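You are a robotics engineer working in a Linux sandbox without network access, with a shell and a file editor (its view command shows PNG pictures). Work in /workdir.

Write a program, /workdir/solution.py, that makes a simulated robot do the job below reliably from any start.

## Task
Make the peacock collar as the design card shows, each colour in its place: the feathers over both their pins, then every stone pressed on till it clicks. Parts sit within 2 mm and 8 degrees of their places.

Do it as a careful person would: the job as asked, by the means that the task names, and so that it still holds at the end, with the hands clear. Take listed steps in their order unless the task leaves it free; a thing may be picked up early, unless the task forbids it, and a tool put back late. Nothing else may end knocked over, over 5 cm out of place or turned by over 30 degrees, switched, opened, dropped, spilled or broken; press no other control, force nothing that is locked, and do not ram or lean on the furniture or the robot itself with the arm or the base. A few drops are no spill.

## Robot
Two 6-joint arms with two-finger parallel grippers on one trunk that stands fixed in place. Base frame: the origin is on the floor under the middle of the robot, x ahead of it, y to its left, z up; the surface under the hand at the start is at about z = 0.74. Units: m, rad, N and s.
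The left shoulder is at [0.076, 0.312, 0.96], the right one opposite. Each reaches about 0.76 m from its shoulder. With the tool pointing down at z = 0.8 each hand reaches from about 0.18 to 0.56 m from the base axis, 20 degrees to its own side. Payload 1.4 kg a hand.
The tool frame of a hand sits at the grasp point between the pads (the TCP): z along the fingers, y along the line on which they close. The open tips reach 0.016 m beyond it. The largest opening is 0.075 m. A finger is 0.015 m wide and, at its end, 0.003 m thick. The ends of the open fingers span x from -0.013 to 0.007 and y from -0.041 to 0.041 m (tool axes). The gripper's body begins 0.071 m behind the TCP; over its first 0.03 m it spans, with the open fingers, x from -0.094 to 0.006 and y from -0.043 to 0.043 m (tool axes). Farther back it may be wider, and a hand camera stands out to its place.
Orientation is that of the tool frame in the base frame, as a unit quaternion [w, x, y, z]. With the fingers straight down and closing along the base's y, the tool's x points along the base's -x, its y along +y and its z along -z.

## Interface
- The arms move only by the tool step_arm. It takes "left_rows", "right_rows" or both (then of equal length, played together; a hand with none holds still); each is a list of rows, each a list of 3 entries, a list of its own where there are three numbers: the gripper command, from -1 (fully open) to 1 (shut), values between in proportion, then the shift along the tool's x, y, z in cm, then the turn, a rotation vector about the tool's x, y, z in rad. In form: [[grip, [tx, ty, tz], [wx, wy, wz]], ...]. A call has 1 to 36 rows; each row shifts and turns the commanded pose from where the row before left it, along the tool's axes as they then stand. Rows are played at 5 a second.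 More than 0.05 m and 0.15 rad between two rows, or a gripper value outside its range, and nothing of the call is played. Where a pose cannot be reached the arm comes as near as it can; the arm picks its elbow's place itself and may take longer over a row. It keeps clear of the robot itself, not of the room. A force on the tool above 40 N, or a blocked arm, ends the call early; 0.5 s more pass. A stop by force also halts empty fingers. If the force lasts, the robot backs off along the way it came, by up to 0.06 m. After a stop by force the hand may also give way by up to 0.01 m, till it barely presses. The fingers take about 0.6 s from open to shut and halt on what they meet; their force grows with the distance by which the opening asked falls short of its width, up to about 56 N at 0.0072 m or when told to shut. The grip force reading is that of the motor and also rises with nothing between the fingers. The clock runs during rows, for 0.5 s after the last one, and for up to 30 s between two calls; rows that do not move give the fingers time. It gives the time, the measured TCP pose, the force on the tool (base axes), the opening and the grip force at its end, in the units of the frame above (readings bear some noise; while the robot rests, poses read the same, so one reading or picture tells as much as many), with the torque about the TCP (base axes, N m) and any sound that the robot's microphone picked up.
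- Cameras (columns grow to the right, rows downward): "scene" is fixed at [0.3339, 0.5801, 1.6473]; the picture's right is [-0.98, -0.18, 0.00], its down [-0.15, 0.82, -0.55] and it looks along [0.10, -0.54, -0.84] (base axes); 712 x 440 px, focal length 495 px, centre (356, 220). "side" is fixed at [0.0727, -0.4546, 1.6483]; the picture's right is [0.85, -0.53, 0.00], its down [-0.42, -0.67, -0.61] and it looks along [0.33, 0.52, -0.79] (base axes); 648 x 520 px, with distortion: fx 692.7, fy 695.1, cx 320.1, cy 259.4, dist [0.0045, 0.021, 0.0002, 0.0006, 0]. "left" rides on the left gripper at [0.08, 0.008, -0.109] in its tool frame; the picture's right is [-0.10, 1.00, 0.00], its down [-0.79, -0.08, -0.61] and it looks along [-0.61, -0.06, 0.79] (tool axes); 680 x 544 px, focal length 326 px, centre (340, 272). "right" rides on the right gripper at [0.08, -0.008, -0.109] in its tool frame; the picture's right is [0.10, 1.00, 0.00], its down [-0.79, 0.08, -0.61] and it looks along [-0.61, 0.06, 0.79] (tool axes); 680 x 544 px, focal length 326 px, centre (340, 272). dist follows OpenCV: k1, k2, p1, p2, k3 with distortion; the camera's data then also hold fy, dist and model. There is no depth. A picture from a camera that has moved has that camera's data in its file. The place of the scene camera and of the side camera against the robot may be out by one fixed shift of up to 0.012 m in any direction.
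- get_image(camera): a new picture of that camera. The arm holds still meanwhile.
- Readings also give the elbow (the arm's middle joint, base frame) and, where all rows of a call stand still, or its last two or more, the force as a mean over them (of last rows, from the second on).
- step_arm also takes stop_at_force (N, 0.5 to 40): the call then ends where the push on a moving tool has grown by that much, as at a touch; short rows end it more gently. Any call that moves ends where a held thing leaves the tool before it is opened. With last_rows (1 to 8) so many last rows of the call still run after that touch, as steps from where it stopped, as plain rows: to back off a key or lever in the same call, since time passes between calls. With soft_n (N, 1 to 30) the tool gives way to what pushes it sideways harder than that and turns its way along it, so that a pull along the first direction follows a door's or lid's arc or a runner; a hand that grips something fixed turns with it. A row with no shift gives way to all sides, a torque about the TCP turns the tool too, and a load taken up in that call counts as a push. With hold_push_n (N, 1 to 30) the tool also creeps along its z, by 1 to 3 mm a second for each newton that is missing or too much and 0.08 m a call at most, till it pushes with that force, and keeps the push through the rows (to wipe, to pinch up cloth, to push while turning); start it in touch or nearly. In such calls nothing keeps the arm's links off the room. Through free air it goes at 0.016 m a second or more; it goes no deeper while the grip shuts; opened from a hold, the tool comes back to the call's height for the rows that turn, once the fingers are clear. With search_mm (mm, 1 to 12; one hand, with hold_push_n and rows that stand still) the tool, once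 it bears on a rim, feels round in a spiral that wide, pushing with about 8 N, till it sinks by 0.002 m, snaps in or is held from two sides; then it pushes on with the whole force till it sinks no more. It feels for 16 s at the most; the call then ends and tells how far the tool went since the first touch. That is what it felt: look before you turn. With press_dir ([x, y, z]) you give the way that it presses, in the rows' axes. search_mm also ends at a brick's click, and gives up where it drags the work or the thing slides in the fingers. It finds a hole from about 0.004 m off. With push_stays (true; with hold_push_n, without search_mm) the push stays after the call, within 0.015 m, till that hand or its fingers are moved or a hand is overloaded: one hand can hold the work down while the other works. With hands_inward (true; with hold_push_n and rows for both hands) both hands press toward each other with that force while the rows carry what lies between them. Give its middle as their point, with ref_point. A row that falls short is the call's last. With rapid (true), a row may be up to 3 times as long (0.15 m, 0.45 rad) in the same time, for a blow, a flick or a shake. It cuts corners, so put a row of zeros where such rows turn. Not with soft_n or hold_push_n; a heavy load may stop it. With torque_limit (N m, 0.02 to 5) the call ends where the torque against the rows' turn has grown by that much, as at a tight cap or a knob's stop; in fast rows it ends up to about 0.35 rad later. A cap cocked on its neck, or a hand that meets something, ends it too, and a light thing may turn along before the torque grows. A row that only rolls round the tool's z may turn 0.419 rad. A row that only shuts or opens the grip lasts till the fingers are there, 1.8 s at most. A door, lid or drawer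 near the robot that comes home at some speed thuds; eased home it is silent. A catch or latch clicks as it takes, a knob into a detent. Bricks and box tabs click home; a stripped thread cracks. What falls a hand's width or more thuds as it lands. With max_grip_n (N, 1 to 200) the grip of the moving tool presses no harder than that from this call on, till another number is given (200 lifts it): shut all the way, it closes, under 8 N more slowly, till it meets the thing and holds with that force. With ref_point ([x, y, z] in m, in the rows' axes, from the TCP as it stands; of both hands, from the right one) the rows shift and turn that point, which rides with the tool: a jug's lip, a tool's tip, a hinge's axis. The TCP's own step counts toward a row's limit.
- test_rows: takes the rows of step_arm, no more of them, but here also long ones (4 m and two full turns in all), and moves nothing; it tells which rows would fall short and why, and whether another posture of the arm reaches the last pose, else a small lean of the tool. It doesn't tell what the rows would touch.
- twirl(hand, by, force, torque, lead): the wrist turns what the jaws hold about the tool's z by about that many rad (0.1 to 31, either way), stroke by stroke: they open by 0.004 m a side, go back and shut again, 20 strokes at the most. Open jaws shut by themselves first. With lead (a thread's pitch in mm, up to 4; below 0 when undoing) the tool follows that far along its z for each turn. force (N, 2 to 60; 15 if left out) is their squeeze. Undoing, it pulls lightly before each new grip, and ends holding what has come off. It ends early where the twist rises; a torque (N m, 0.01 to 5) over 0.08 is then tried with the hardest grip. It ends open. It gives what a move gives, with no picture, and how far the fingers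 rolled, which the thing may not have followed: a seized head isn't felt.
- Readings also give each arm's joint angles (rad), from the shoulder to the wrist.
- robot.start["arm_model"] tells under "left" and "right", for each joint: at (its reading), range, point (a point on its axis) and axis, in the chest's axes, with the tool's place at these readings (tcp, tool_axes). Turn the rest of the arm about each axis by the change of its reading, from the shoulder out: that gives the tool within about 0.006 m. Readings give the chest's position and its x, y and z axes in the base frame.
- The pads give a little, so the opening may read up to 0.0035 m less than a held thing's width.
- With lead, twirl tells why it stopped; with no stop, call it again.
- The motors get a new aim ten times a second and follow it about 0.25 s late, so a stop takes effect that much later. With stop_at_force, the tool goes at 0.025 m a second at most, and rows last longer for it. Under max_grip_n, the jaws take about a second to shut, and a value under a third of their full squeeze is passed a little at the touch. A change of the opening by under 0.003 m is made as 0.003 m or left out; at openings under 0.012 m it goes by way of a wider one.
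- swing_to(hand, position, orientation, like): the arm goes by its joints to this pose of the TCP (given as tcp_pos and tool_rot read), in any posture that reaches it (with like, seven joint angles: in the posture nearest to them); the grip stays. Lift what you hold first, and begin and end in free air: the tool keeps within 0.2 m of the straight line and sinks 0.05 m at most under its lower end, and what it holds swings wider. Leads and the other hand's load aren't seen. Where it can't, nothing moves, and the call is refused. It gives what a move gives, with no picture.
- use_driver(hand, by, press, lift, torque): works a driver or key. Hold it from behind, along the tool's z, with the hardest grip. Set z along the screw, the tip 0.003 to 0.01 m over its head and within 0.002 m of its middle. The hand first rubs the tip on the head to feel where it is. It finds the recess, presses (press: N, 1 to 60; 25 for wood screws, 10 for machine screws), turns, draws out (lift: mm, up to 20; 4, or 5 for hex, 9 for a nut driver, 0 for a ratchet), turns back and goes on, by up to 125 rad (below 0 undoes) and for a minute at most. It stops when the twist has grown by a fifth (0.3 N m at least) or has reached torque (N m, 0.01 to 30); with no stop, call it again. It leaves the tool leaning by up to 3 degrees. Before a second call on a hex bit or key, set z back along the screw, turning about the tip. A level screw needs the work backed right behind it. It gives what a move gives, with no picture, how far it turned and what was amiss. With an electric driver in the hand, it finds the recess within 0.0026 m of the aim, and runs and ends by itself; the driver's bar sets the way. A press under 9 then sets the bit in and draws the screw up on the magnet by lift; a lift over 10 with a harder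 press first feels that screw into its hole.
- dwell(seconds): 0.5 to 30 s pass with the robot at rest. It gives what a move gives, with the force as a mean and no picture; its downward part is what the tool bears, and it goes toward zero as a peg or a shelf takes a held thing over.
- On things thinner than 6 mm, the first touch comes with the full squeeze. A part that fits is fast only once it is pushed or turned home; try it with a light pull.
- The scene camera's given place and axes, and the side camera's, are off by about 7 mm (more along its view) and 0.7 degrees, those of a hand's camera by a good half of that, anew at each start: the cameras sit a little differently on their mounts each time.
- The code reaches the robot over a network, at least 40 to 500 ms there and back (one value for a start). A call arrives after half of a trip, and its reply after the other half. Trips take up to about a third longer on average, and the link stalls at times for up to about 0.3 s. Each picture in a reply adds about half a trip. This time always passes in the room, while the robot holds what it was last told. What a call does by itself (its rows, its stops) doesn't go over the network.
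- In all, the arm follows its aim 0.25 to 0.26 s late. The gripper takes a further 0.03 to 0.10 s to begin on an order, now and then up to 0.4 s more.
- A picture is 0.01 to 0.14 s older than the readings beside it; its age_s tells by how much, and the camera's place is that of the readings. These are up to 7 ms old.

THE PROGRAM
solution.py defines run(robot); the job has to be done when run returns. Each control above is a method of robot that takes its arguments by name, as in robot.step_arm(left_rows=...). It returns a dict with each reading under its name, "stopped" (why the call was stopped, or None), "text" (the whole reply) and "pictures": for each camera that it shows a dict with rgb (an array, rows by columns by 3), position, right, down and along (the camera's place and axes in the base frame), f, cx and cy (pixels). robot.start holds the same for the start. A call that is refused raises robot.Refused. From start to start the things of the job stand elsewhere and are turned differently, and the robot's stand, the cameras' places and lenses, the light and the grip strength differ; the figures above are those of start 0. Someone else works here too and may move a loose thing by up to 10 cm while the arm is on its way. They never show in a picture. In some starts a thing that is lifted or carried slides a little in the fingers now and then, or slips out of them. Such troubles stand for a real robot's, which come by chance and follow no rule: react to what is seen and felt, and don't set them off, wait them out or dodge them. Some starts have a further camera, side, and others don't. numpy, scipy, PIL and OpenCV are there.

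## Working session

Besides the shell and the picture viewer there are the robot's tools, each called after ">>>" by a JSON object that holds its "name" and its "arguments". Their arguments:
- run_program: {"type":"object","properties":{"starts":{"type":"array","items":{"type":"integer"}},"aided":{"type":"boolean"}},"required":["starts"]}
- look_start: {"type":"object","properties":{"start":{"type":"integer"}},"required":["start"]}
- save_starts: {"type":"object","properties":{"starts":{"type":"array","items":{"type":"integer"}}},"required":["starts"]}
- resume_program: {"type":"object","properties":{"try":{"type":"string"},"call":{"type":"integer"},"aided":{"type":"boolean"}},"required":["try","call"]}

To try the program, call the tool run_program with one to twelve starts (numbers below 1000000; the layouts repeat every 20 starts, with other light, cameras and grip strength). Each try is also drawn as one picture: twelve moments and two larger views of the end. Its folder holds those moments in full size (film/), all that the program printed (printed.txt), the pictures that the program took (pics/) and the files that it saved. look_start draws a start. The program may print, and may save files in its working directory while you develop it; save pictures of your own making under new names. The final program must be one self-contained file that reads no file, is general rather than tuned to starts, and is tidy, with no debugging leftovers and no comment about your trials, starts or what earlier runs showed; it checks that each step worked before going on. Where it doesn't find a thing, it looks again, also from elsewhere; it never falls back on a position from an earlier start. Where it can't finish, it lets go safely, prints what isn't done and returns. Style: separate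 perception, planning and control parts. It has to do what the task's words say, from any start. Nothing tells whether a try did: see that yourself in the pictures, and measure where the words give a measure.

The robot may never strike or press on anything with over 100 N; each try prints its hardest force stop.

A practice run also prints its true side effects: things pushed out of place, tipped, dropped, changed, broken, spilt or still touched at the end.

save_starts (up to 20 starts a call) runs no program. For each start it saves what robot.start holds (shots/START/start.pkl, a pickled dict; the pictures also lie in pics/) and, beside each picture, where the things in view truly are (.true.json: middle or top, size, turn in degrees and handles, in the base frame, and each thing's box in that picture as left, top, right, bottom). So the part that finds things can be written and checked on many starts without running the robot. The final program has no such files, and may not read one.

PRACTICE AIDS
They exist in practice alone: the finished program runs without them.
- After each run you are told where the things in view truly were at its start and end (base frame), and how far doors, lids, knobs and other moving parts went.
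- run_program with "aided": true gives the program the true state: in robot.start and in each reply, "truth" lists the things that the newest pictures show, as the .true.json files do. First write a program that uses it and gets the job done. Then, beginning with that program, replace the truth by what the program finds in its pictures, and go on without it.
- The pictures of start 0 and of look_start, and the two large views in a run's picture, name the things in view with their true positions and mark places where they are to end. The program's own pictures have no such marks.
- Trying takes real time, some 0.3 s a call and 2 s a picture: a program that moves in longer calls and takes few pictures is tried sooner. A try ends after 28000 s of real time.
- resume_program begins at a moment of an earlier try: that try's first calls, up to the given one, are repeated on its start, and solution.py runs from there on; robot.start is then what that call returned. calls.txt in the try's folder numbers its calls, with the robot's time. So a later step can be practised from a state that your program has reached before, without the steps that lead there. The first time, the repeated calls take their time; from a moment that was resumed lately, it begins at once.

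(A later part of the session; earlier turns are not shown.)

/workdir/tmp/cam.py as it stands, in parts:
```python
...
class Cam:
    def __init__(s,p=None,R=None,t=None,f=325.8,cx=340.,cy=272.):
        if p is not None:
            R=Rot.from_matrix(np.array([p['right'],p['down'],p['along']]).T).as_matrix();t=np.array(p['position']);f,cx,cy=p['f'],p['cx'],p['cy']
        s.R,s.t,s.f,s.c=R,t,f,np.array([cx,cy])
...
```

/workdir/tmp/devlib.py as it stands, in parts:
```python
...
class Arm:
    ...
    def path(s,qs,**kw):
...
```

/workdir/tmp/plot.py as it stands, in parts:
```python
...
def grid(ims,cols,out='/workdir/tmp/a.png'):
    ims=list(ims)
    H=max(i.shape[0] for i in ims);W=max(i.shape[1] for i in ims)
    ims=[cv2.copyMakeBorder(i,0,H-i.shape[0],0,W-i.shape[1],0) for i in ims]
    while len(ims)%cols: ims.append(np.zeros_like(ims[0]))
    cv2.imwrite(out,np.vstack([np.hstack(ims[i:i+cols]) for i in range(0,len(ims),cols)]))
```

View /workdir/tmp/a.png

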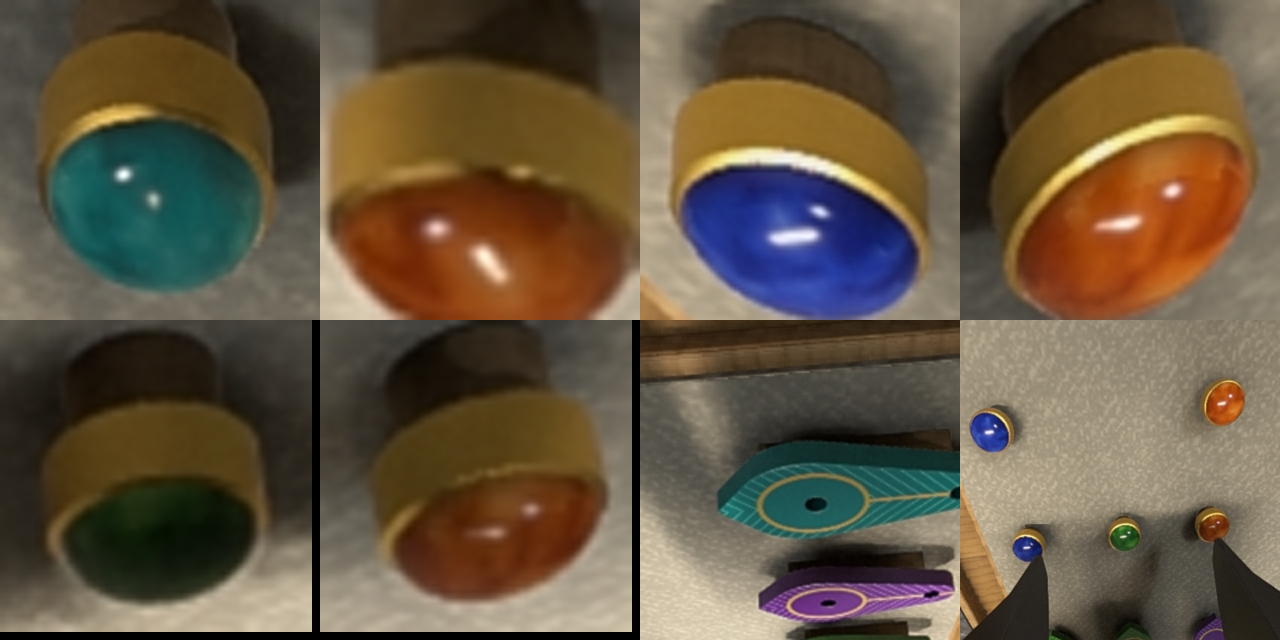

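```bash
mkdir -p /workdir/src; cd /workdir; cat > src/a_base.py <<'E'
"""Assembles the peacock collar: reads the design card, lays the feathers over their pins
and presses the stones on.

The arms' readings are too rough for pins of 4 mm, so every part is placed by sight: the hand
camera measures the collar and the held part in the same picture, and the arm is corrected
until they line up.

Parts of this file: geometry, perception, planning, control, the job.
"""
import itertools
from dataclasses import dataclass, field

import cv2
import numpy as np
from scipy.ndimage import gaussian_filter1d, map_coordinates

MM = 1e-3
DEG = np.pi / 180
HANDS = ("left", "right")


# ======================================================================================
# Geometry: rigid motions as 4x4 matrices, and the shapes of the kit
# ======================================================================================

def rotation(vector):
    return cv2.Rodrigues(np.array(vector, float))[0]


def rotation_vector(matrix):
    """Axis times angle; stays exact for tiny angles."""
    v = 0.5 * np.array([matrix[2, 1] - matrix[1, 2], matrix[0, 2] - matrix[2, 0],
                        matrix[1, 0] - matrix[0, 1]])
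    sine, cosine = np.linalg.norm(v), 0.5 * (np.trace(matrix[:3, :3]) - 1)
    if cosine < 0:
        return cv2.Rodrigues(np.ascontiguousarray(matrix[:3, :3]))[0].ravel()
    return v * (np.arctan2(sine, cosine) / sine if sine > 1e-12 else 1.0)


def pose(position=(0, 0, 0), turn=(0, 0, 0)):
    """A frame from a position and a rotation vector or matrix."""
    frame = np.eye(4)
    frame[:3, :3] = turn if np.ndim(turn) == 2 else rotation(turn)
    frame[:3, 3] = position
    return frame


def level_pose(position, yaw):
    return pose(position, (0, 0, yaw))


def inverse(frame):
    return pose(-frame[:3, :3].T @ frame[:3, 3], frame[:3, :3].T)


def apply(frame, points):
    return np.asarray(points) @ frame[:3, :3].T + frame[:3, 3]


def shifted(frame, by):
    return pose(frame[:3, 3] + by, frame[:3, :3])


def difference(target, frame):
    """Shift and turn from frame to target, in the axes in which both are given."""
    return np.r_[target[:3, 3] - frame[:3, 3], rotation_vector(target[:3, :3] @ frame[:3, :3].T)]


def yaw_of(frame):
    return np.arctan2(frame[1, 0], frame[0, 0])


def tilt_of(frame):
    return np.arccos(np.clip(frame[2, 2], -1, 1))


def wrap(angle):
    return (angle + np.pi) % (2 * np.pi) - np.pi


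def unit(vectors):
    return vectors / np.maximum(np.linalg.norm(vectors, axis=-1, keepdims=True), 1e-12)


def spokes(angles):
    """Level unit vectors at these angles."""
    angles = np.asarray(angles, float)
    return np.stack([np.cos(angles), np.sin(angles), np.zeros_like(angles)], -1)


def nearest_rotation(matrix):
    u, _, vt = np.linalg.svd(matrix)
    return u @ vt


UP = np.array([0.0, 0.0, 1.0])

# Heights in the base frame.
TABLE_Z, REST_Z, COLLAR_Z = 0.740, 0.755, 0.757

# Collar: origin in the middle of the band on its top face, x toward its opening.
BAND_INNER, BAND_OUTER, RAY_END = 60 * MM, 73 * MM, 116.9 * MM
PIN_RADIUS, STUD_RADIUS, BAND_STUD_RADIUS = 74 * MM, 108 * MM, 66.5 * MM
STUD_HEIGHT, PIN_HEIGHT, BAND_STUD_HEIGHT = 11 * MM, 6 * MM, 5 * MM
RAY_ANGLES = np.pi + np.array([-90, -68, -46, -24, 0, 24, 46, 68, 90]) * DEG
BAND_STUD_ANGLES = np.pi + np.array([-122, 122]) * DEG

# Feather: origin under the hole in its eye, x toward the hole in its narrow end.
FEATHER_HEIGHT, HOLE_SPACING, HOLE_RADIUS = 6 * MM, 34 * MM, 2.45 * MM
EYE_AXES, EYE_OFFSET = np.array([12.3, 9.75]) * MM, -0.3 * MM
FEATHER_EDGES = {  # (x, half width) along the small and the large feather
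    False: np.array([(41.5, 0), (40.5, 3.2), (38, 5.4), (34, 6.4), (12.4, 11.2), (3, 13.0),
                     (-2.6, 13.4), (-8.9, 11.8), (-14, 8.2), (-23.5, 0)]) * MM,
    True: np.array([(41.5, 0), (40.5, 3.2), (38, 5.4), (34, 6.6), (11.5, 14.5), (4, 16.4),
                    (-2.5, 17.0), (-13.5, 15.0), (-21, 11.2), (-36.5, 0)]) * MM}
FEATHER_WAIST = -2.5 * MM  # where it is widest

# Stone: origin in the middle of its underside.
STONE_RADIUS, BEZEL_HEIGHT, GEM_RADIUS, STONE_HEIGHT = 8 * MM, 7 * MM, 7.2 * MM, 11 * MM

# Gripper: the tips' corner next to the camera, in the tool frame.
FINGERTIP, FINGER_THICKNESS, FULL_OPENING = np.array([7, 0, 16]) * MM, 3 * MM, 75 * MM
E
cat > src/b_see.py <<'E'


# ======================================================================================
# Perception
# ======================================================================================

HUES = {"orange": 18, "green": 110, "teal": 180, "blue": 231, "purple": 280}
# Mixes of red, green and blue that are higher on a thing than on what surrounds it.
CHANNELS = {"gold": (1, 0, -0.7), "bezel": (1, 0, -1), "red": (0.8, 0.2, 0),
            "dark": (-0.3, -0.5, -0.2), "orange": (1, -1.3, 0), "green": (-0.8, 1, -0.2),
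            "teal": (-1, 0.6, 0.4), "blue": (-0.6, -0.4, 1), "purple": (0.3, -1, 0.7)}


class Picture:
    """A camera picture with its lens; poses named `seen` are in this camera's frame."""

    def __init__(self, shot, gains=(1, 1, 1)):
        self.rgb = shot["rgb"].astype(np.float32) * np.float32(gains)
        self.focal = shot["f"]
        self.centre = np.array([shot["cx"], shot["cy"]]) - 0.5
        axes = nearest_rotation(np.array([shot["right"], shot["down"], shot["along"]]).T)
        self.camera = pose(shot["position"], axes)
        self.hidden = np.zeros(self.rgb.shape[:2], np.uint8)
        self._channels = {}

    def project(self, points):
        points = np.asarray(points)
        return points[..., :2] / np.maximum(points[..., 2:], 1e-3) * self.focal + self.centre

    def project_world(self, points):
        return self.project(apply(inverse(self.camera), points))

    def rays(self, pixels):
        flat = (np.asarray(pixels, float) - self.centre) / self.focal
        return np.concatenate([flat, np.ones(flat.shape[:-1] + (1,))], -1)

    def channel(self, name):
        if name not in self._channels:
            self._channels[name] = self.rgb @ np.float32(CHANNELS[name])
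        return self._channels[name]

    def covered(self, polygons, margin=2):
        """The mask of hidden pixels with these outlines added."""
        mask = self.hidden.copy()
        for polygon in polygons:
            corners = [np.clip(polygon, -5000, 5000).round().astype(np.int32)]
            cv2.fillPoly(mask, corners, 1)
            cv2.polylines(mask, corners, True, 1, 2 * margin + 1)
        return mask

    def shows(self, pixels, mask=None, border=5):
        mask = self.hidden if mask is None else mask
        height, width = mask.shape
        u, v = np.moveaxis(np.clip(pixels, -1, 5000).round().astype(int), -1, 0)
        inside = (u >= border) & (u < width - border) & (v >= border) & (v < height - border)
        return inside & (mask[np.clip(v, 0, height - 1), np.clip(u, 0, width - 1)] == 0)

    def colour_at(self, points):
        """The median colour of those of these points (camera frame) that are in sight."""
        pixels = self.project(points)
        pixels = pixels[self.shows(pixels)].round().astype(int)
        return np.median(self.rgb[pixels[:, 1], pixels[:, 0]], 0) if len(pixels) > 2 else None

    def top_view(self, middle, half_size, height, step):
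        """The level plane at this height as seen from above: colours, validity, points."""
        x, y = (np.arange(-h, h, step) + m for m, h in zip(middle, half_size))
        points = np.stack(np.broadcast_arrays(x[None], y[:, None], height), -1)
        pixels = self.project_world(points).astype(np.float32)
        colours = cv2.remap(self.rgb, pixels[..., 0], pixels[..., 1], cv2.INTER_LINEAR)
        return colours, self.shows(pixels, border=1), points


def hue_and_saturation(rgb):
    hsv = cv2.cvtColor(np.float32(rgb).reshape(-1, 1, 3), cv2.COLOR_RGB2HSV).reshape(np.shape(rgb))
    return hsv[..., 0], hsv[..., 1]


def colour_masks(rgb):
    """For each colour of the kit, where the picture has it."""
    hue, saturation = hue_and_saturation(rgb)
    lit = np.ptp(rgb, axis=-1) > 14
    spans = {"green": (70, 148, 0.25), "teal": (148, 205, 0.25), "blue": (205, 252, 0.25),
             "purple": (252, 320, 0.22), "orange": (4, 29, 0.62)}
    return {name: lit & (hue >= low) & (hue < high) & (saturation > least)
            for name, (low, high, least) in spans.items()}


def colour_name(rgb):
    if rgb is None:
        return None
    return next((name for name, mask in colour_masks(rgb[None]).items() if mask[0]), None)


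# ---- fitting a known shape to the edges in a picture -----------------------------------

@dataclass
class Marks:
    """Points on a thing's contour, with the directions across and along it."""
    points: np.ndarray
    outward: np.ndarray
    along: np.ndarray
    channel: str
    line: bool = False      # a thin bright line rather than an edge
    sigma: float = 0.3      # pixels
    contrast: float = 3.0


@dataclass
class Fit:
    seen: np.ndarray
    share: float            # of the marks in sight, those that lie on an edge
    count: int
    information: np.ndarray
    pixels: np.ndarray      # where those edges are


def find_edges(picture, seen, marks, reach, mask):
    """Searches across each mark; gives the found pixels, the normals, which are in sight and
    which were found."""
    pixels = picture.project(apply(seen, marks.points))
    along = unit(picture.project(apply(seen, marks.points + 1e-4 * marks.along)) - pixels)
    outward = picture.project(apply(seen, marks.points + 1e-4 * marks.outward)) - pixels
    normals = along[:, ::-1] * (1, -1)
    normals *= np.where((normals * outward).sum(1) < 0, -1, 1)[:, None]
    steps = np.arange(-reach - 2.5, reach + 2.6, 0.25)
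    samples = (pixels[:, None, None] + steps[:, None, None] * normals[:, None, None]
               + np.array([-0.8, 0, 0.8])[:, None] * along[:, None, None])
    profile = map_coordinates(picture.channel(marks.channel), [samples[..., 1], samples[..., 0]],
                              order=1, mode="nearest").mean(2)
    if marks.line:
        response = gaussian_filter1d(profile, 3, axis=1) - gaussian_filter1d(profile, 6, axis=1)
    else:
        response = -4 * gaussian_filter1d(profile, 2.5, axis=1, order=1)
    response, steps = response[:, 10:-10], steps[10:-10]
    peaks = np.zeros_like(response)
    peaks[:, 1:-1] = response[:, 1:-1] * (
        (response[:, 1:-1] >= response[:, :-2]) & (response[:, 1:-1] > response[:, 2:]))
    best = np.clip((peaks * (1 - 0.5 * (steps / reach) ** 2)).argmax(1), 1, len(steps) - 2)
    rows = np.arange(len(best))
    before, top, after = (response[rows, best + k] for k in (-1, 0, 1))
    offset = steps[best] + 0.125 * (before - after) / np.minimum(before - 2 * top + after, -1e-6)
    found = pixels + np.clip(offset, -reach, reach)[:, None] * normals
    in_sight = picture.shows(pixels, mask)
    return (found, normals, in_sight,
            in_sight & picture.shows(found, mask) & (peaks[rows, best] > marks.contrast))


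def pixel_slopes(picture, points):
    """How the pixels of these points (camera frame) move with the points."""
    slopes = np.zeros((len(points), 2, 3))
    slopes[:, 0, 0] = slopes[:, 1, 1] = 1
    slopes[:, :, 2] = -points[:, :2] / points[:, 2:]
    return slopes * (picture.focal / points[:, 2])[:, None, None]


def fit_shape(picture, guess, shape, spread, reaches, mask=None, prior=None):
    """Fits a pose to the picture. `shape(eye)` gives the marks seen from a point in the thing's
    frame; `spread` is how far the pose may lie from the prior (shift and turn, own axes)."""
    seen, prior = guess, guess if prior is None else prior
    stiffness = np.diag(1 / np.square(spread))
    for reach in reaches:
        groups = shape(inverse(seen)[:3, 3])
        found, normals, in_sight, good = (np.concatenate(part) for part in zip(
            *(find_edges(picture, seen, marks, reach, mask) for marks in groups)))
        points = np.concatenate([marks.points for marks in groups])[good]
        sigma = np.concatenate([np.full(len(marks.points), marks.sigma) for marks in groups])[good]
        found, normals = found[good], normals[good]
        for _ in range(4):
            in_camera = apply(seen, points)
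            misses = ((found - picture.project(in_camera)) * normals).sum(1)
            pull = np.einsum("ni,nij->nj", normals, pixel_slopes(picture, in_camera)) @ seen[:3, :3]
            slopes = np.hstack([pull, np.cross(points, pull)])
            weights = 1 / (np.maximum(1.5 * sigma, reach / 4) ** 2 + misses ** 2)
            information = slopes.T @ (weights[:, None] * slopes)
            step = np.linalg.solve(
                information + stiffness, slopes.T @ (weights * misses)
                + stiffness @ difference(inverse(seen) @ prior, np.eye(4)))
            seen = seen @ pose(step[:3], step[3:])
    close = abs(misses) < 0.5 + sigma
    return Fit(seen, close.sum() / max(in_sight.sum(), 1), int(close.sum()), information,
               found[close])


def ring_marks(radius, height, angles, channel, inward=False, middle=(0, 0, 0), **more):
    out = spokes(angles)
    return Marks(out * radius + height * UP + middle, -out if inward else out, np.cross(UP, out),
                 channel, **more)


# ---- the collar ------------------------------------------------------------------------

def ray_half_width(radius):
    return 4.92 * MM + (radius - 80 * MM) * 0.0543


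def collar_shape(eye):
    inner = np.arange(33, 328, 3) * DEG
    inner = inner[(spokes(inner) @ eye) > BAND_INNER - 0.1 * eye[2]]  # not behind the neck form
    gaps = (RAY_ANGLES[1:] + RAY_ANGLES[:-1])[:, None] / 2 + np.linspace(-5, 5, 5) * DEG
    outer = np.r_[gaps.ravel(), np.arange(33, 84, 3) * DEG, np.arange(-33, -84, -3) * DEG]
    points, outward = [], []
    for out in spokes(RAY_ANGLES):
        across = np.cross(UP, out)
        for radius, side in itertools.product(np.arange(77, 113, 2.5) * MM, (-1, 1)):
            points.append(radius * out + side * ray_half_width(radius) * across)
            outward.append(side * across - 0.0543 * out)
        points += [RAY_END * out + k * MM * across for k in (-1, 0, 1)]
        outward += [out] * 3
    return [ring_marks(BAND_INNER, 0, inner, "gold", inward=True),
            ring_marks(BAND_OUTER, 0, outer, "gold"),
            Marks(np.array(points), np.array(outward), np.cross(UP, outward), "gold")]


def collar_pattern(step, yaw):
    """A top view of the collar: 1 on it, negative beside it, summing to nothing."""
    axis = np.arange(-0.125, 0.125 + step / 2, step)
    x, y = np.meshgrid(axis, axis)
    radius, angle = np.hypot(x, y), np.arctan2(y, x) - yaw
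    beside = abs(wrap(angle[..., None] - RAY_ANGLES)).min(-1) * radius
    gold = (radius > BAND_INNER) & (radius < BAND_OUTER) & (abs(wrap(angle)) > 15 * DEG)
    gold |= (radius > BAND_INNER) & (radius < RAY_END) & (beside < ray_half_width(radius))
    near = cv2.dilate(np.uint8(gold), np.ones((7, 7), np.uint8)).astype(bool) & ~gold
    return np.float32(gold / gold.sum() - near / near.sum())


def search_collar(picture, middle, half_size):
    """Looks for the collar anywhere in this part of the table; gives a fit or None."""
    step = 2 * MM
    colours, valid, points = picture.top_view(middle, np.add(half_size, 0.125), COLLAR_Z, step)
    gold = np.float32(np.clip(colours @ np.float32(CHANNELS["gold"]), 0, 110))
    gold[~valid] = 50
    best = (0,)
    for yaw in np.arange(-40, 41, 3) * DEG:
        pattern = collar_pattern(step, yaw)
        _, score, _, (u, v) = cv2.minMaxLoc(cv2.matchTemplate(gold, pattern, cv2.TM_CCORR))
        if score > best[0]:
            best = (score, level_pose(points[v + len(pattern) // 2, u + len(pattern) // 2], yaw))
    if best[0] < 10:
        return None
    return fit_collar(picture, inverse(picture.camera) @ best[1], rough=True)


def fit_collar(picture, guess, mask=None, rough=False):
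    spread = np.r_[[20 * MM] * 3, [5 * DEG] * 3] if rough else np.r_[[5 * MM] * 3, [DEG] * 3]
    reaches = (12, 10, 8, 6, 5, 4, 3, 2, 2) if rough else (7, 5, 3, 2, 1.5)
    fit = fit_shape(picture, guess, collar_shape, spread, reaches, mask)
    return fit if fit.share > 0.6 and fit.count > 35 else None


# ---- feathers and stones ---------------------------------------------------------------

@dataclass(frozen=True)
class Kind:
    name: str               # "feather" or "stone"
    colour: str
    large: bool = False

    @property
    def is_feather(self):
        return self.name == "feather"

    @property
    def width(self):
        return 2 * (FEATHER_EDGES[self.large][:, 1].max() if self.is_feather else STONE_RADIUS)

    def __str__(self):
        return f"{'large ' * self.large}{self.colour} {self.name}"


def body_points(kind):
    """Points whose convex hull is the part."""
    if kind.is_feather:
        edge = np.c_[FEATHER_EDGES[kind.large], np.zeros(len(FEATHER_EDGES[kind.large]))]
        edge = np.r_[edge, edge * (1, -1, 1)]
        return np.r_[edge, edge + FEATHER_HEIGHT * UP]
    ring = spokes(np.arange(16) * np.pi / 8) * STONE_RADIUS
    return np.r_[ring, ring + BEZEL_HEIGHT * UP, 0.5 * ring + STONE_HEIGHT * UP]


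def outline(picture, seen, points):
    return cv2.convexHull(np.float32(picture.project(apply(seen, points))))[:, 0]


def feather_shape(_eye):
    angles = np.arange(8, 353, 6) * DEG
    oval = spokes(angles) * (*EYE_AXES, 0) + (EYE_OFFSET, 0, FEATHER_HEIGHT)
    out = unit(spokes(angles) * (*EYE_AXES[::-1], 0))
    x = np.r_[np.arange(14, 30.5, 1), 38, 39, 40] * MM
    quill = np.c_[x, 0 * x, 0 * x + FEATHER_HEIGHT]
    hole = np.r_[np.arange(25, 160, 22), np.arange(-25, -160, -22)] * DEG
    return [Marks(oval, out, np.cross(UP, out), "red", line=True, sigma=0.2),
            Marks(quill, 0 * quill + (0, 1, 0), 0 * quill + (1, 0, 0), "red", line=True, sigma=0.2),
            ring_marks(HOLE_RADIUS, FEATHER_HEIGHT, hole, "dark", middle=(HOLE_SPACING, 0, 0),
                       sigma=0.4)]


def stone_shape(colour):
    def shape(eye):
        facing = np.arctan2(eye[1], eye[0])
        toward, across = spokes([facing, facing + np.pi / 2])
        gem = np.array([GEM_RADIUS, GEM_RADIUS, STONE_HEIGHT - BEZEL_HEIGHT])
        sight = unit((eye - BEZEL_HEIGHT * UP) / gem)
        away = np.cross(across, sight)
        away *= np.sign(away[2])
        angles = np.linspace(-80, 80, 17)[:, None] * DEG
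        horizon = np.cos(angles) * away + np.sin(angles) * across
        groups = [
            ring_marks(GEM_RADIUS, BEZEL_HEIGHT, facing + np.linspace(-85, 85, 21) * DEG, colour,
                       contrast=2),
            Marks(horizon * gem + BEZEL_HEIGHT * UP, unit(horizon / gem),
                  unit(np.cross(sight, horizon) * gem), colour, contrast=2, sigma=0.45)]
        if np.hypot(eye[0], eye[1]) > 0.35 * eye[2]:
            heights = np.repeat(np.linspace(0.8, 4.8, 5) * MM, 2)[:, None]
            sides = np.tile([across, -across], (5, 1)) + toward * STONE_RADIUS / np.hypot(*eye[:2])
            groups += [
                ring_marks(STONE_RADIUS, 0, facing + np.linspace(-80, 80, 19) * DEG, "bezel",
                           contrast=2),
                Marks(unit(sides) * STONE_RADIUS + heights * UP, sides, 0 * sides + UP, "bezel",
                      contrast=2)]
        return groups
    return shape


def part_shape(kind):
    return feather_shape if kind.is_feather else stone_shape(kind.colour)


def face_points(kind):
    """Points on the plain coloured top of a part."""
    ring = spokes(np.arange(12) * np.pi / 6)
    if kind.is_feather:
        return np.r_[ring * 5.5 * MM, ring * 7 * MM] + FEATHER_HEIGHT * UP
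    return np.r_[ring * 2.5 * MM + 10.7 * MM * UP, ring * 4.5 * MM + 10 * MM * UP]


def fit_part(picture, kind, guess, spread, reaches=(5, 4, 3, 2, 1.5), mask=None):
    """Fits a part near a guess; None unless both its shape and its colour are there."""
    fit = fit_shape(picture, guess, part_shape(kind), spread, reaches, mask)
    if fit.share < 0.6 or fit.count < (35 if kind.is_feather else 22):
        return None
    colour = picture.colour_at(apply(fit.seen, face_points(kind)))
    return fit if colour_name(colour) == kind.colour else None


def lying_spread(height, tilt=0.7 * DEG):
    return np.array([10 * MM, 10 * MM, height, tilt, tilt, 20 * DEG])


def guess_parts(picture, middle, half_size):
    """Coloured patches that have the size of a part, as (kind, world pose) guesses."""
    step = 0.75 * MM
    colours, valid, points = picture.top_view(middle, half_size, REST_Z + FEATHER_HEIGHT, step)
    for colour, mask in colour_masks(cv2.GaussianBlur(colours, (0, 0), 0.8)).items():
        mask = np.uint8(mask & valid)
        if colour == "orange":
            mask = cv2.morphologyEx(mask, cv2.MORPH_OPEN, np.ones((5, 5), np.uint8))
        mask = cv2.morphologyEx(mask, cv2.MORPH_CLOSE, np.ones((5, 5), np.uint8))
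        count, labels, stats, _ = cv2.connectedComponentsWithStats(mask)
        for label in range(1, count):
            area = stats[label, cv2.CC_STAT_AREA] * (step / MM) ** 2
            if not 50 < area < 3200:
                continue
            patch = points[labels == label]
            centre = patch.mean(0)
            if area < 420:
                sight = centre - picture.camera[:3, 3]
                foot = centre + sight * (2 * MM / sight[2]) - 8 * MM * UP
                yield Kind("stone", colour), level_pose(foot, 0)
            elif area > 600:
                axis = np.linalg.eigh(np.cov(patch[:, :2].T))[1][:, 1]
                large = bool(area > 1500 and np.ptp(patch[:, :2] @ axis) > 73 * MM)
                for sign in (1, -1):
                    direction = np.r_[sign * axis, 0]
                    eye = centre - (1.5 if large else 6) * MM * direction - FEATHER_HEIGHT * UP
                    yield (Kind("feather", colour, large),
                           level_pose(eye, np.arctan2(direction[1], direction[0])))
E
cat > tmp/load.py <<'E'
import sys,glob,pickle,os;sys.path.insert(0,'/workdir/tmp')
for _f in sorted(glob.glob('/workdir/src/[a-e]_*.py')): exec(compile(open(_f).read(),_f,'exec'))
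from plot import panel,grid
np.set_printoptions(suppress=True,linewidth=200,precision=2)
def crop(pic,c,H,S,pts=(),W=None):
    W=W or H;u=np.round(c).astype(int)
    im=cv2.getRectSubPix(np.clip(pic.rgb[:,:,::-1],0,255).astype(np.uint8),(2*W+1,2*H+1),(float(u[0]),float(u[1])))
    im=cv2.resize(im,None,fx=S,fy=S,interpolation=cv2.INTER_CUBIC if S>1 else cv2.INTER_AREA)
    for P,col in pts:
        for p in P: cv2.circle(im,tuple(int(v) for v in np.clip(((p-u+[W,H]+.5)*S-.5).round(),-999,9999)),1,col,-1)
    return im
E
cat > tmp/fe1.py <<'E'
exec(open('/workdir/tmp/load.py').read())
L=pickle.load(open('runs/004_start3/log.pkl','rb'))
P=[e for e in L if e['k']=='pic' and e['tag']=='parts'];ims=[];OBS=[]
for i,e in enumerate(P):
    pic=Picture(e['pic']);rv,dt=((2.3,-1.2,0.3),(-5,-14,-3)) if e['h']=='left' else((-1,-2.8,-.2),(-8,-3,-10))
    pic.camera=pose(pic.camera[:3,3]+np.array(dt)*MM,rotation(np.radians(rv))@pic.camera[:3,:3])
    pts=np.array([[255,222],[272,230],[272,400],[440,400],[428,215],[442,205],[650,380],[600,544],[150,544],[100,390]])
    if e['h']=='right':pts[:,0]=680-pts[:,0]
    pic.hidden=pic.covered([pts])
    for kind,g in guess_parts(pic,(0.37,0.3 if e['h']=='left' else -0.25),(0.14,0.13)):
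        f=fit_shape(pic,inverse(pic.camera)@g,part_shape(kind),lying_spread(5*MM,2*DEG),(9,7,5,4,3,2,1.5))
        W=pic.camera@f.seen
        if f.share>0.5:
            print(i,kind,'%.2f %d'%(f.share,f.count),W[:3,3]*1e3,'%.1f'%(yaw_of(W)/DEG),W[:2,2]/DEG,'d %.0f'%(f.seen[2,3]*1e3))
            OBS.append((i,kind,f.seen))
            if f.seen[2,3]<0.16 and len(ims)<18: ims.append(crop(pic,pic.project(apply(f.seen,[0.008*kind.is_feather,0,0.005])),64 if kind.is_feather else 32,2 if kind.is_feather else 4,[(np.concatenate([pic.project(apply(f.seen,m.points)) for m in part_shape(kind)(inverse(f.seen)[:3,3])]),(0,0,255))]))
grid(ims,6);pickle.dump([(i,(k.name,k.colour,k.large),s) for i,k,s in OBS],open('tmp/obs.pkl','wb'))
E
time python3 tmp/fe1.py | awk 'NR%3==0' | head -30
```

```text
0 teal feather 1.00 92 [423.95 374.04 755.94] 1.3 [-0.6  -0.77] d 200
1 green feather 1.00 92 [423.65 270.17 755.95] 0.9 [0.94 0.15] d 154
2 green feather 1.00 92 [422.9  217.86 755.06] -0.6 [-0.66  0.52] d 130
2 purple feather 1.00 89 [423.34 320.69 755.  ] 0.2 [-0.69 -0.23] d 127
3 teal feather 0.99 87 [424.7  369.87 753.14] -0.4 [-1.15  0.13] d 113
4 green feather 1.00 92 [430.14 271.96 749.41] 0.6 [-0.26  0.26] d 188
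4 blue stone 0.95 42 [347.73 228.02 753.66] 11.6 [ 0.02 -0.37] d 209
5 green stone 1.00 67 [345.96 273.84 745.04] -1.3 [-0.98 -2.9 ] d 218
5 purple feather 1.00 92 [431.4  324.61 745.8 ] 0.9 [ 0.04 -0.82] d 171
6 green stone 1.00 67 [343.93 272.14 743.69] 0.3 [ 0.14 -0.99] d 189
6 blue stone 0.97 65 [344.02 224.61 743.59] 2.5 [0.44 0.68] d 235
6 orange stone 0.61 41 [287.58 315.98 744.07] 9.7 [-0.07 -0.07] d 146
7 large green feather 1.00 92 [421.47 267.87 756.07] -0.7 [-1.36  0.49] d 229
7 teal stone 0.63 42 [317.05 369.24 750.19] 40.6 [-0.59 -1.74] d 123
7 purple feather 1.00 69 [419.16 320.66 756.59] -0.7 [-1.14  0.11] d 224
8 green feather 1.00 67 [422.74 223.89 755.56] 0.6 [-0.7   0.35] d 224
8 teal stone 0.93 62 [310.8  370.93 751.35] -4.9 [-0.51  0.04] d 154
8 orange stone 1.00 38 [279.99 317.92 757.21] -0.5 [-1.26 -0.28] d 131
9 teal stone 1.00 38 [ 330.35 -241.56  754.55] 3.7 [-0.12 -0.33] d 186
9 purple feather 1.00 92 [ 413.77 -225.62  758.15] 5.9 [0.84 0.13] d 237
10 teal feather 1.00 92 [ 405.03 -172.23  758.13] 6.4 [ 0.65 -0.58] d 226
10 purple feather 1.00 92 [ 410.26 -221.77  757.7 ] 6.1 [ 0.52 -0.11] d 227
11 blue stone 0.64 42 [ 335.92 -284.74  750.56] -4.3 [-0.54  0.5 ] d 180
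11 large blue feather 0.98 90 [ 274.17 -193.85  753.15] 6.2 [-0.68  0.11] d 143
12 teal feather 0.72 66 [ 402.03 -172.19  752.29] -173.9 [0.11 0.9 ] d 240
12 large blue feather 0.67 61 [ 272.18 -195.44  748.63] -173.5 [-1.14  0.79] d 126
12 purple feather 1.00 92 [ 407.07 -221.86  753.71] 6.6 [0.13 1.11] d 241
13 teal feather 1.00 92 [ 407.84 -176.78  748.2 ] 6.8 [1.98 0.49] d 189
13 purple feather 1.00 92 [ 412.95 -226.47  749.12] 6.5 [2.   0.72] d 159
real	0m3.502s
user	0m3.381s
sys	0m0.301s
```

```bash
cd /workdir && ls -la . src tmp runs && cat src/a_base.py
```

```text
.:
total 36
drwxr-xr-x  8 agent agent 4096 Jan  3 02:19 .
drwxr-xr-x 22 root  root  4096 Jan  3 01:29 ..
drwxr-xr-x  2 agent agent 4096 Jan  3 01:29 pics
drwxr-xr-x  7 agent agent 4096 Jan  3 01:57 runs
drwxr-xr-x 22 agent agent 4096 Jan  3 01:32 shots
-rw-r--r--  1 agent agent 3942 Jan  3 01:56 solution.py
drwxr-xr-x  2 agent agent 4096 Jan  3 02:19 src
drwxr-xr-x  3 agent agent 4096 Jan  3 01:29 start0
drwxr-xr-x  2 agent agent 4096 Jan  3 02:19 tmp

runs:
total 28
drwxr-xr-x 7 agent agent 4096 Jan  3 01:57 .
drwxr-xr-x 8 agent agent 4096 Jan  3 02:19 ..
drwxr-xr-x 3 agent agent 4096 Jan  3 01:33 002_start13
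drwxr-xr-x 4 agent agent 4096 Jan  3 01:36 003_start13
drwxr-xr-x 4 agent agent 4096 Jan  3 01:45 004_start3
drwxr-xr-x 4 agent agent 4096 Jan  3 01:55 005_start3
drwxr-xr-x 4 agent agent 4096 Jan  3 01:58 006_start3

src:
total 36
drwxr-xr-x 2 agent agent  4096 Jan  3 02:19 .
drwxr-xr-x 8 agent agent  4096 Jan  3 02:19 ..
-rw-r--r-- 1 agent agent  4288 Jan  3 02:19 a_base.py
-rw-r--r-- 1 agent agent 17634 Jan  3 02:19 b_see.py

tmp:
total 12284
drwxr-xr-x 2 agent agent    4096 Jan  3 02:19 .
drwxr-xr-x 8 agent agent    4096 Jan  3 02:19 ..
-rw-r--r-- 1 agent agent 1617664 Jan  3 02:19 a.png
-rw-r--r-- 1 agent agent     608 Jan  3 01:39 an1.py
-rw-r--r-- 1 agent agent     733 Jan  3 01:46 an2.py
-rw-r--r-- 1 agent agent     320 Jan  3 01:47 an3.py
-rw-r--r-- 1 agent agent     630 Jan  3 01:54 an4.py
-rw-r--r-- 1 agent agent    1158 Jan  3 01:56 an5.py
-rw-r--r-- 1 agent agent    1046 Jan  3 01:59 an6.py
-rw-r--r-- 1 agent agent  113419 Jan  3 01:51 b.png
-rw-r--r-- 1 agent agent    2946 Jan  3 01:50 ba.pkl
-rw-r--r-- 1 agent agent    5127 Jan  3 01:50 ba.py
-rw-r--r-- 1 agent agent    1782 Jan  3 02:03 cal.py
-rw-r--r-- 1 agent agent    1083 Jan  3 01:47 cam.py
-rw-r--r-- 1 agent agent    1440 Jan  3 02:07 col.py
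-rw-r--r-- 1 agent agent    2713 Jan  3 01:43 devlib.py
-rw-r--r-- 1 agent agent     511 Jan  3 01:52 fe0.py
-rw-r--r-- 1 agent agent    1417 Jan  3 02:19 fe1.py
-rw-r--r-- 1 agent agent    1237 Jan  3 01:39 kin.py
-rw-r--r-- 1 agent agent     682 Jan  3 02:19 load.py
-rw-r--r-- 1 agent agent 2212158 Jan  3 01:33 m0.png
-rw-r--r-- 1 agent agent 2041444 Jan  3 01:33 m1.png
-rw-r--r-- 1 agent agent 2138060 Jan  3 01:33 m2.png
-rw-r--r-- 1 agent agent 2089555 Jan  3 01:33 m3.png
-rw-r--r-- 1 agent agent 2221614 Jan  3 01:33 m4.png
-rw-r--r-- 1 agent agent     755 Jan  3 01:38 mo.py
-rw-r--r-- 1 agent agent     632 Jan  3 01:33 mont.py
-rw-r--r-- 1 agent agent   15043 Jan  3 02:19 obs.pkl
-rw-r--r-- 1 agent agent     785 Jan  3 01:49 ov.py
-rw-r--r-- 1 agent agent    1150 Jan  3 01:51 pins.py
-rw-r--r-- 1 agent agent    2320 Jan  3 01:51 pins2.py
-rw-r--r-- 1 agent agent    1592 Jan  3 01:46 plot.py
-rw-r--r-- 1 agent agent     963 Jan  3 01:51 ramp.py
-rw-r--r-- 1 agent agent     535 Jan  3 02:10 st0.py
-rw-r--r-- 1 agent agent     696 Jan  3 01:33 tr.py
"""Assembles the peacock collar: reads the design card, lays the feathers over their pins
and presses the stones on.

The arms' readings are too rough for pins of 4 mm, so every part is placed by sight: the hand
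camera measures the collar and the held part in the same picture, and the arm is corrected
until they line up.

Parts of this file: geometry, perception, planning, control, the job.
"""
import itertools
from dataclasses import dataclass, field

import cv2
import numpy as np
from scipy.ndimage import gaussian_filter1d, map_coordinates

MM = 1e-3
DEG = np.pi / 180
HANDS = ("left", "right")


# ======================================================================================
# Geometry: rigid motions as 4x4 matrices, and the shapes of the kit
# ======================================================================================

def rotation(vector):
    return cv2.Rodrigues(np.array(vector, float))[0]


def rotation_vector(matrix):
    """Axis times angle; stays exact for tiny angles."""
    v = 0.5 * np.array([matrix[2, 1] - matrix[1, 2], matrix[0, 2] - matrix[2, 0],
                        matrix[1, 0] - matrix[0, 1]])
    sine, cosine = np.linalg.norm(v), 0.5 * (np.trace(matrix[:3, :3]) - 1)
    if cosine < 0:
        return cv2.Rodrigues(np.ascontiguousarray(matrix[:3, :3]))[0].ravel()
    return v * (np.arctan2(sine, cosine) / sine if sine > 1e-12 else 1.0)


def pose(position=(0, 0, 0), turn=(0, 0, 0)):
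    """A frame from a position and a rotation vector or matrix."""
    frame = np.eye(4)
    frame[:3, :3] = turn if np.ndim(turn) == 2 else rotation(turn)
    frame[:3, 3] = position
    return frame


def level_pose(position, yaw):
    return pose(position, (0, 0, yaw))


def inverse(frame):
    return pose(-frame[:3, :3].T @ frame[:3, 3], frame[:3, :3].T)


def apply(frame, points):
    return np.asarray(points) @ frame[:3, :3].T + frame[:3, 3]


def shifted(frame, by):
    return pose(frame[:3, 3] + by, frame[:3, :3])


def difference(target, frame):
    """Shift and turn from frame to target, in the axes in which both are given."""
    return np.r_[target[:3, 3] - frame[:3, 3], rotation_vector(target[:3, :3] @ frame[:3, :3].T)]


def yaw_of(frame):
    return np.arctan2(frame[1, 0], frame[0, 0])


def tilt_of(frame):
    return np.arccos(np.clip(frame[2, 2], -1, 1))


def wrap(angle):
    return (angle + np.pi) % (2 * np.pi) - np.pi


def unit(vectors):
    return vectors / np.maximum(np.linalg.norm(vectors, axis=-1, keepdims=True), 1e-12)


def spokes(angles):
    """Level unit vectors at these angles."""
    angles = np.asarray(angles, float)
    return np.stack([np.cos(angles), np.sin(angles), np.zeros_like(angles)], -1)


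def nearest_rotation(matrix):
    u, _, vt = np.linalg.svd(matrix)
    return u @ vt


UP = np.array([0.0, 0.0, 1.0])

# Heights in the base frame.
TABLE_Z, REST_Z, COLLAR_Z = 0.740, 0.755, 0.757

# Collar: origin in the middle of the band on its top face, x toward its opening.
BAND_INNER, BAND_OUTER, RAY_END = 60 * MM, 73 * MM, 116.9 * MM
PIN_RADIUS, STUD_RADIUS, BAND_STUD_RADIUS = 74 * MM, 108 * MM, 66.5 * MM
STUD_HEIGHT, PIN_HEIGHT, BAND_STUD_HEIGHT = 11 * MM, 6 * MM, 5 * MM
RAY_ANGLES = np.pi + np.array([-90, -68, -46, -24, 0, 24, 46, 68, 90]) * DEG
BAND_STUD_ANGLES = np.pi + np.array([-122, 122]) * DEG

# Feather: origin under the hole in its eye, x toward the hole in its narrow end.
FEATHER_HEIGHT, HOLE_SPACING, HOLE_RADIUS = 6 * MM, 34 * MM, 2.45 * MM
EYE_AXES, EYE_OFFSET = np.array([12.3, 9.75]) * MM, -0.3 * MM
FEATHER_EDGES = {  # (x, half width) along the small and the large feather
    False: np.array([(41.5, 0), (40.5, 3.2), (38, 5.4), (34, 6.4), (12.4, 11.2), (3, 13.0),
                     (-2.6, 13.4), (-8.9, 11.8), (-14, 8.2), (-23.5, 0)]) * MM,
    True: np.array([(41.5, 0), (40.5, 3.2), (38, 5.4), (34, 6.6), (11.5, 14.5), (4, 16.4),
                    (-2.5, 17.0), (-13.5, 15.0), (-21, 11.2), (-36.5, 0)]) * MM}
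FEATHER_WAIST = -2.5 * MM  # where it is widest

# Stone: origin in the middle of its underside.
STONE_RADIUS, BEZEL_HEIGHT, GEM_RADIUS, STONE_HEIGHT = 8 * MM, 7 * MM, 7.2 * MM, 11 * MM

# Gripper: the tips' corner next to the camera, in the tool frame.
FINGERTIP, FINGER_THICKNESS, FULL_OPENING = np.array([7, 0, 16]) * MM, 3 * MM, 75 * MM
```

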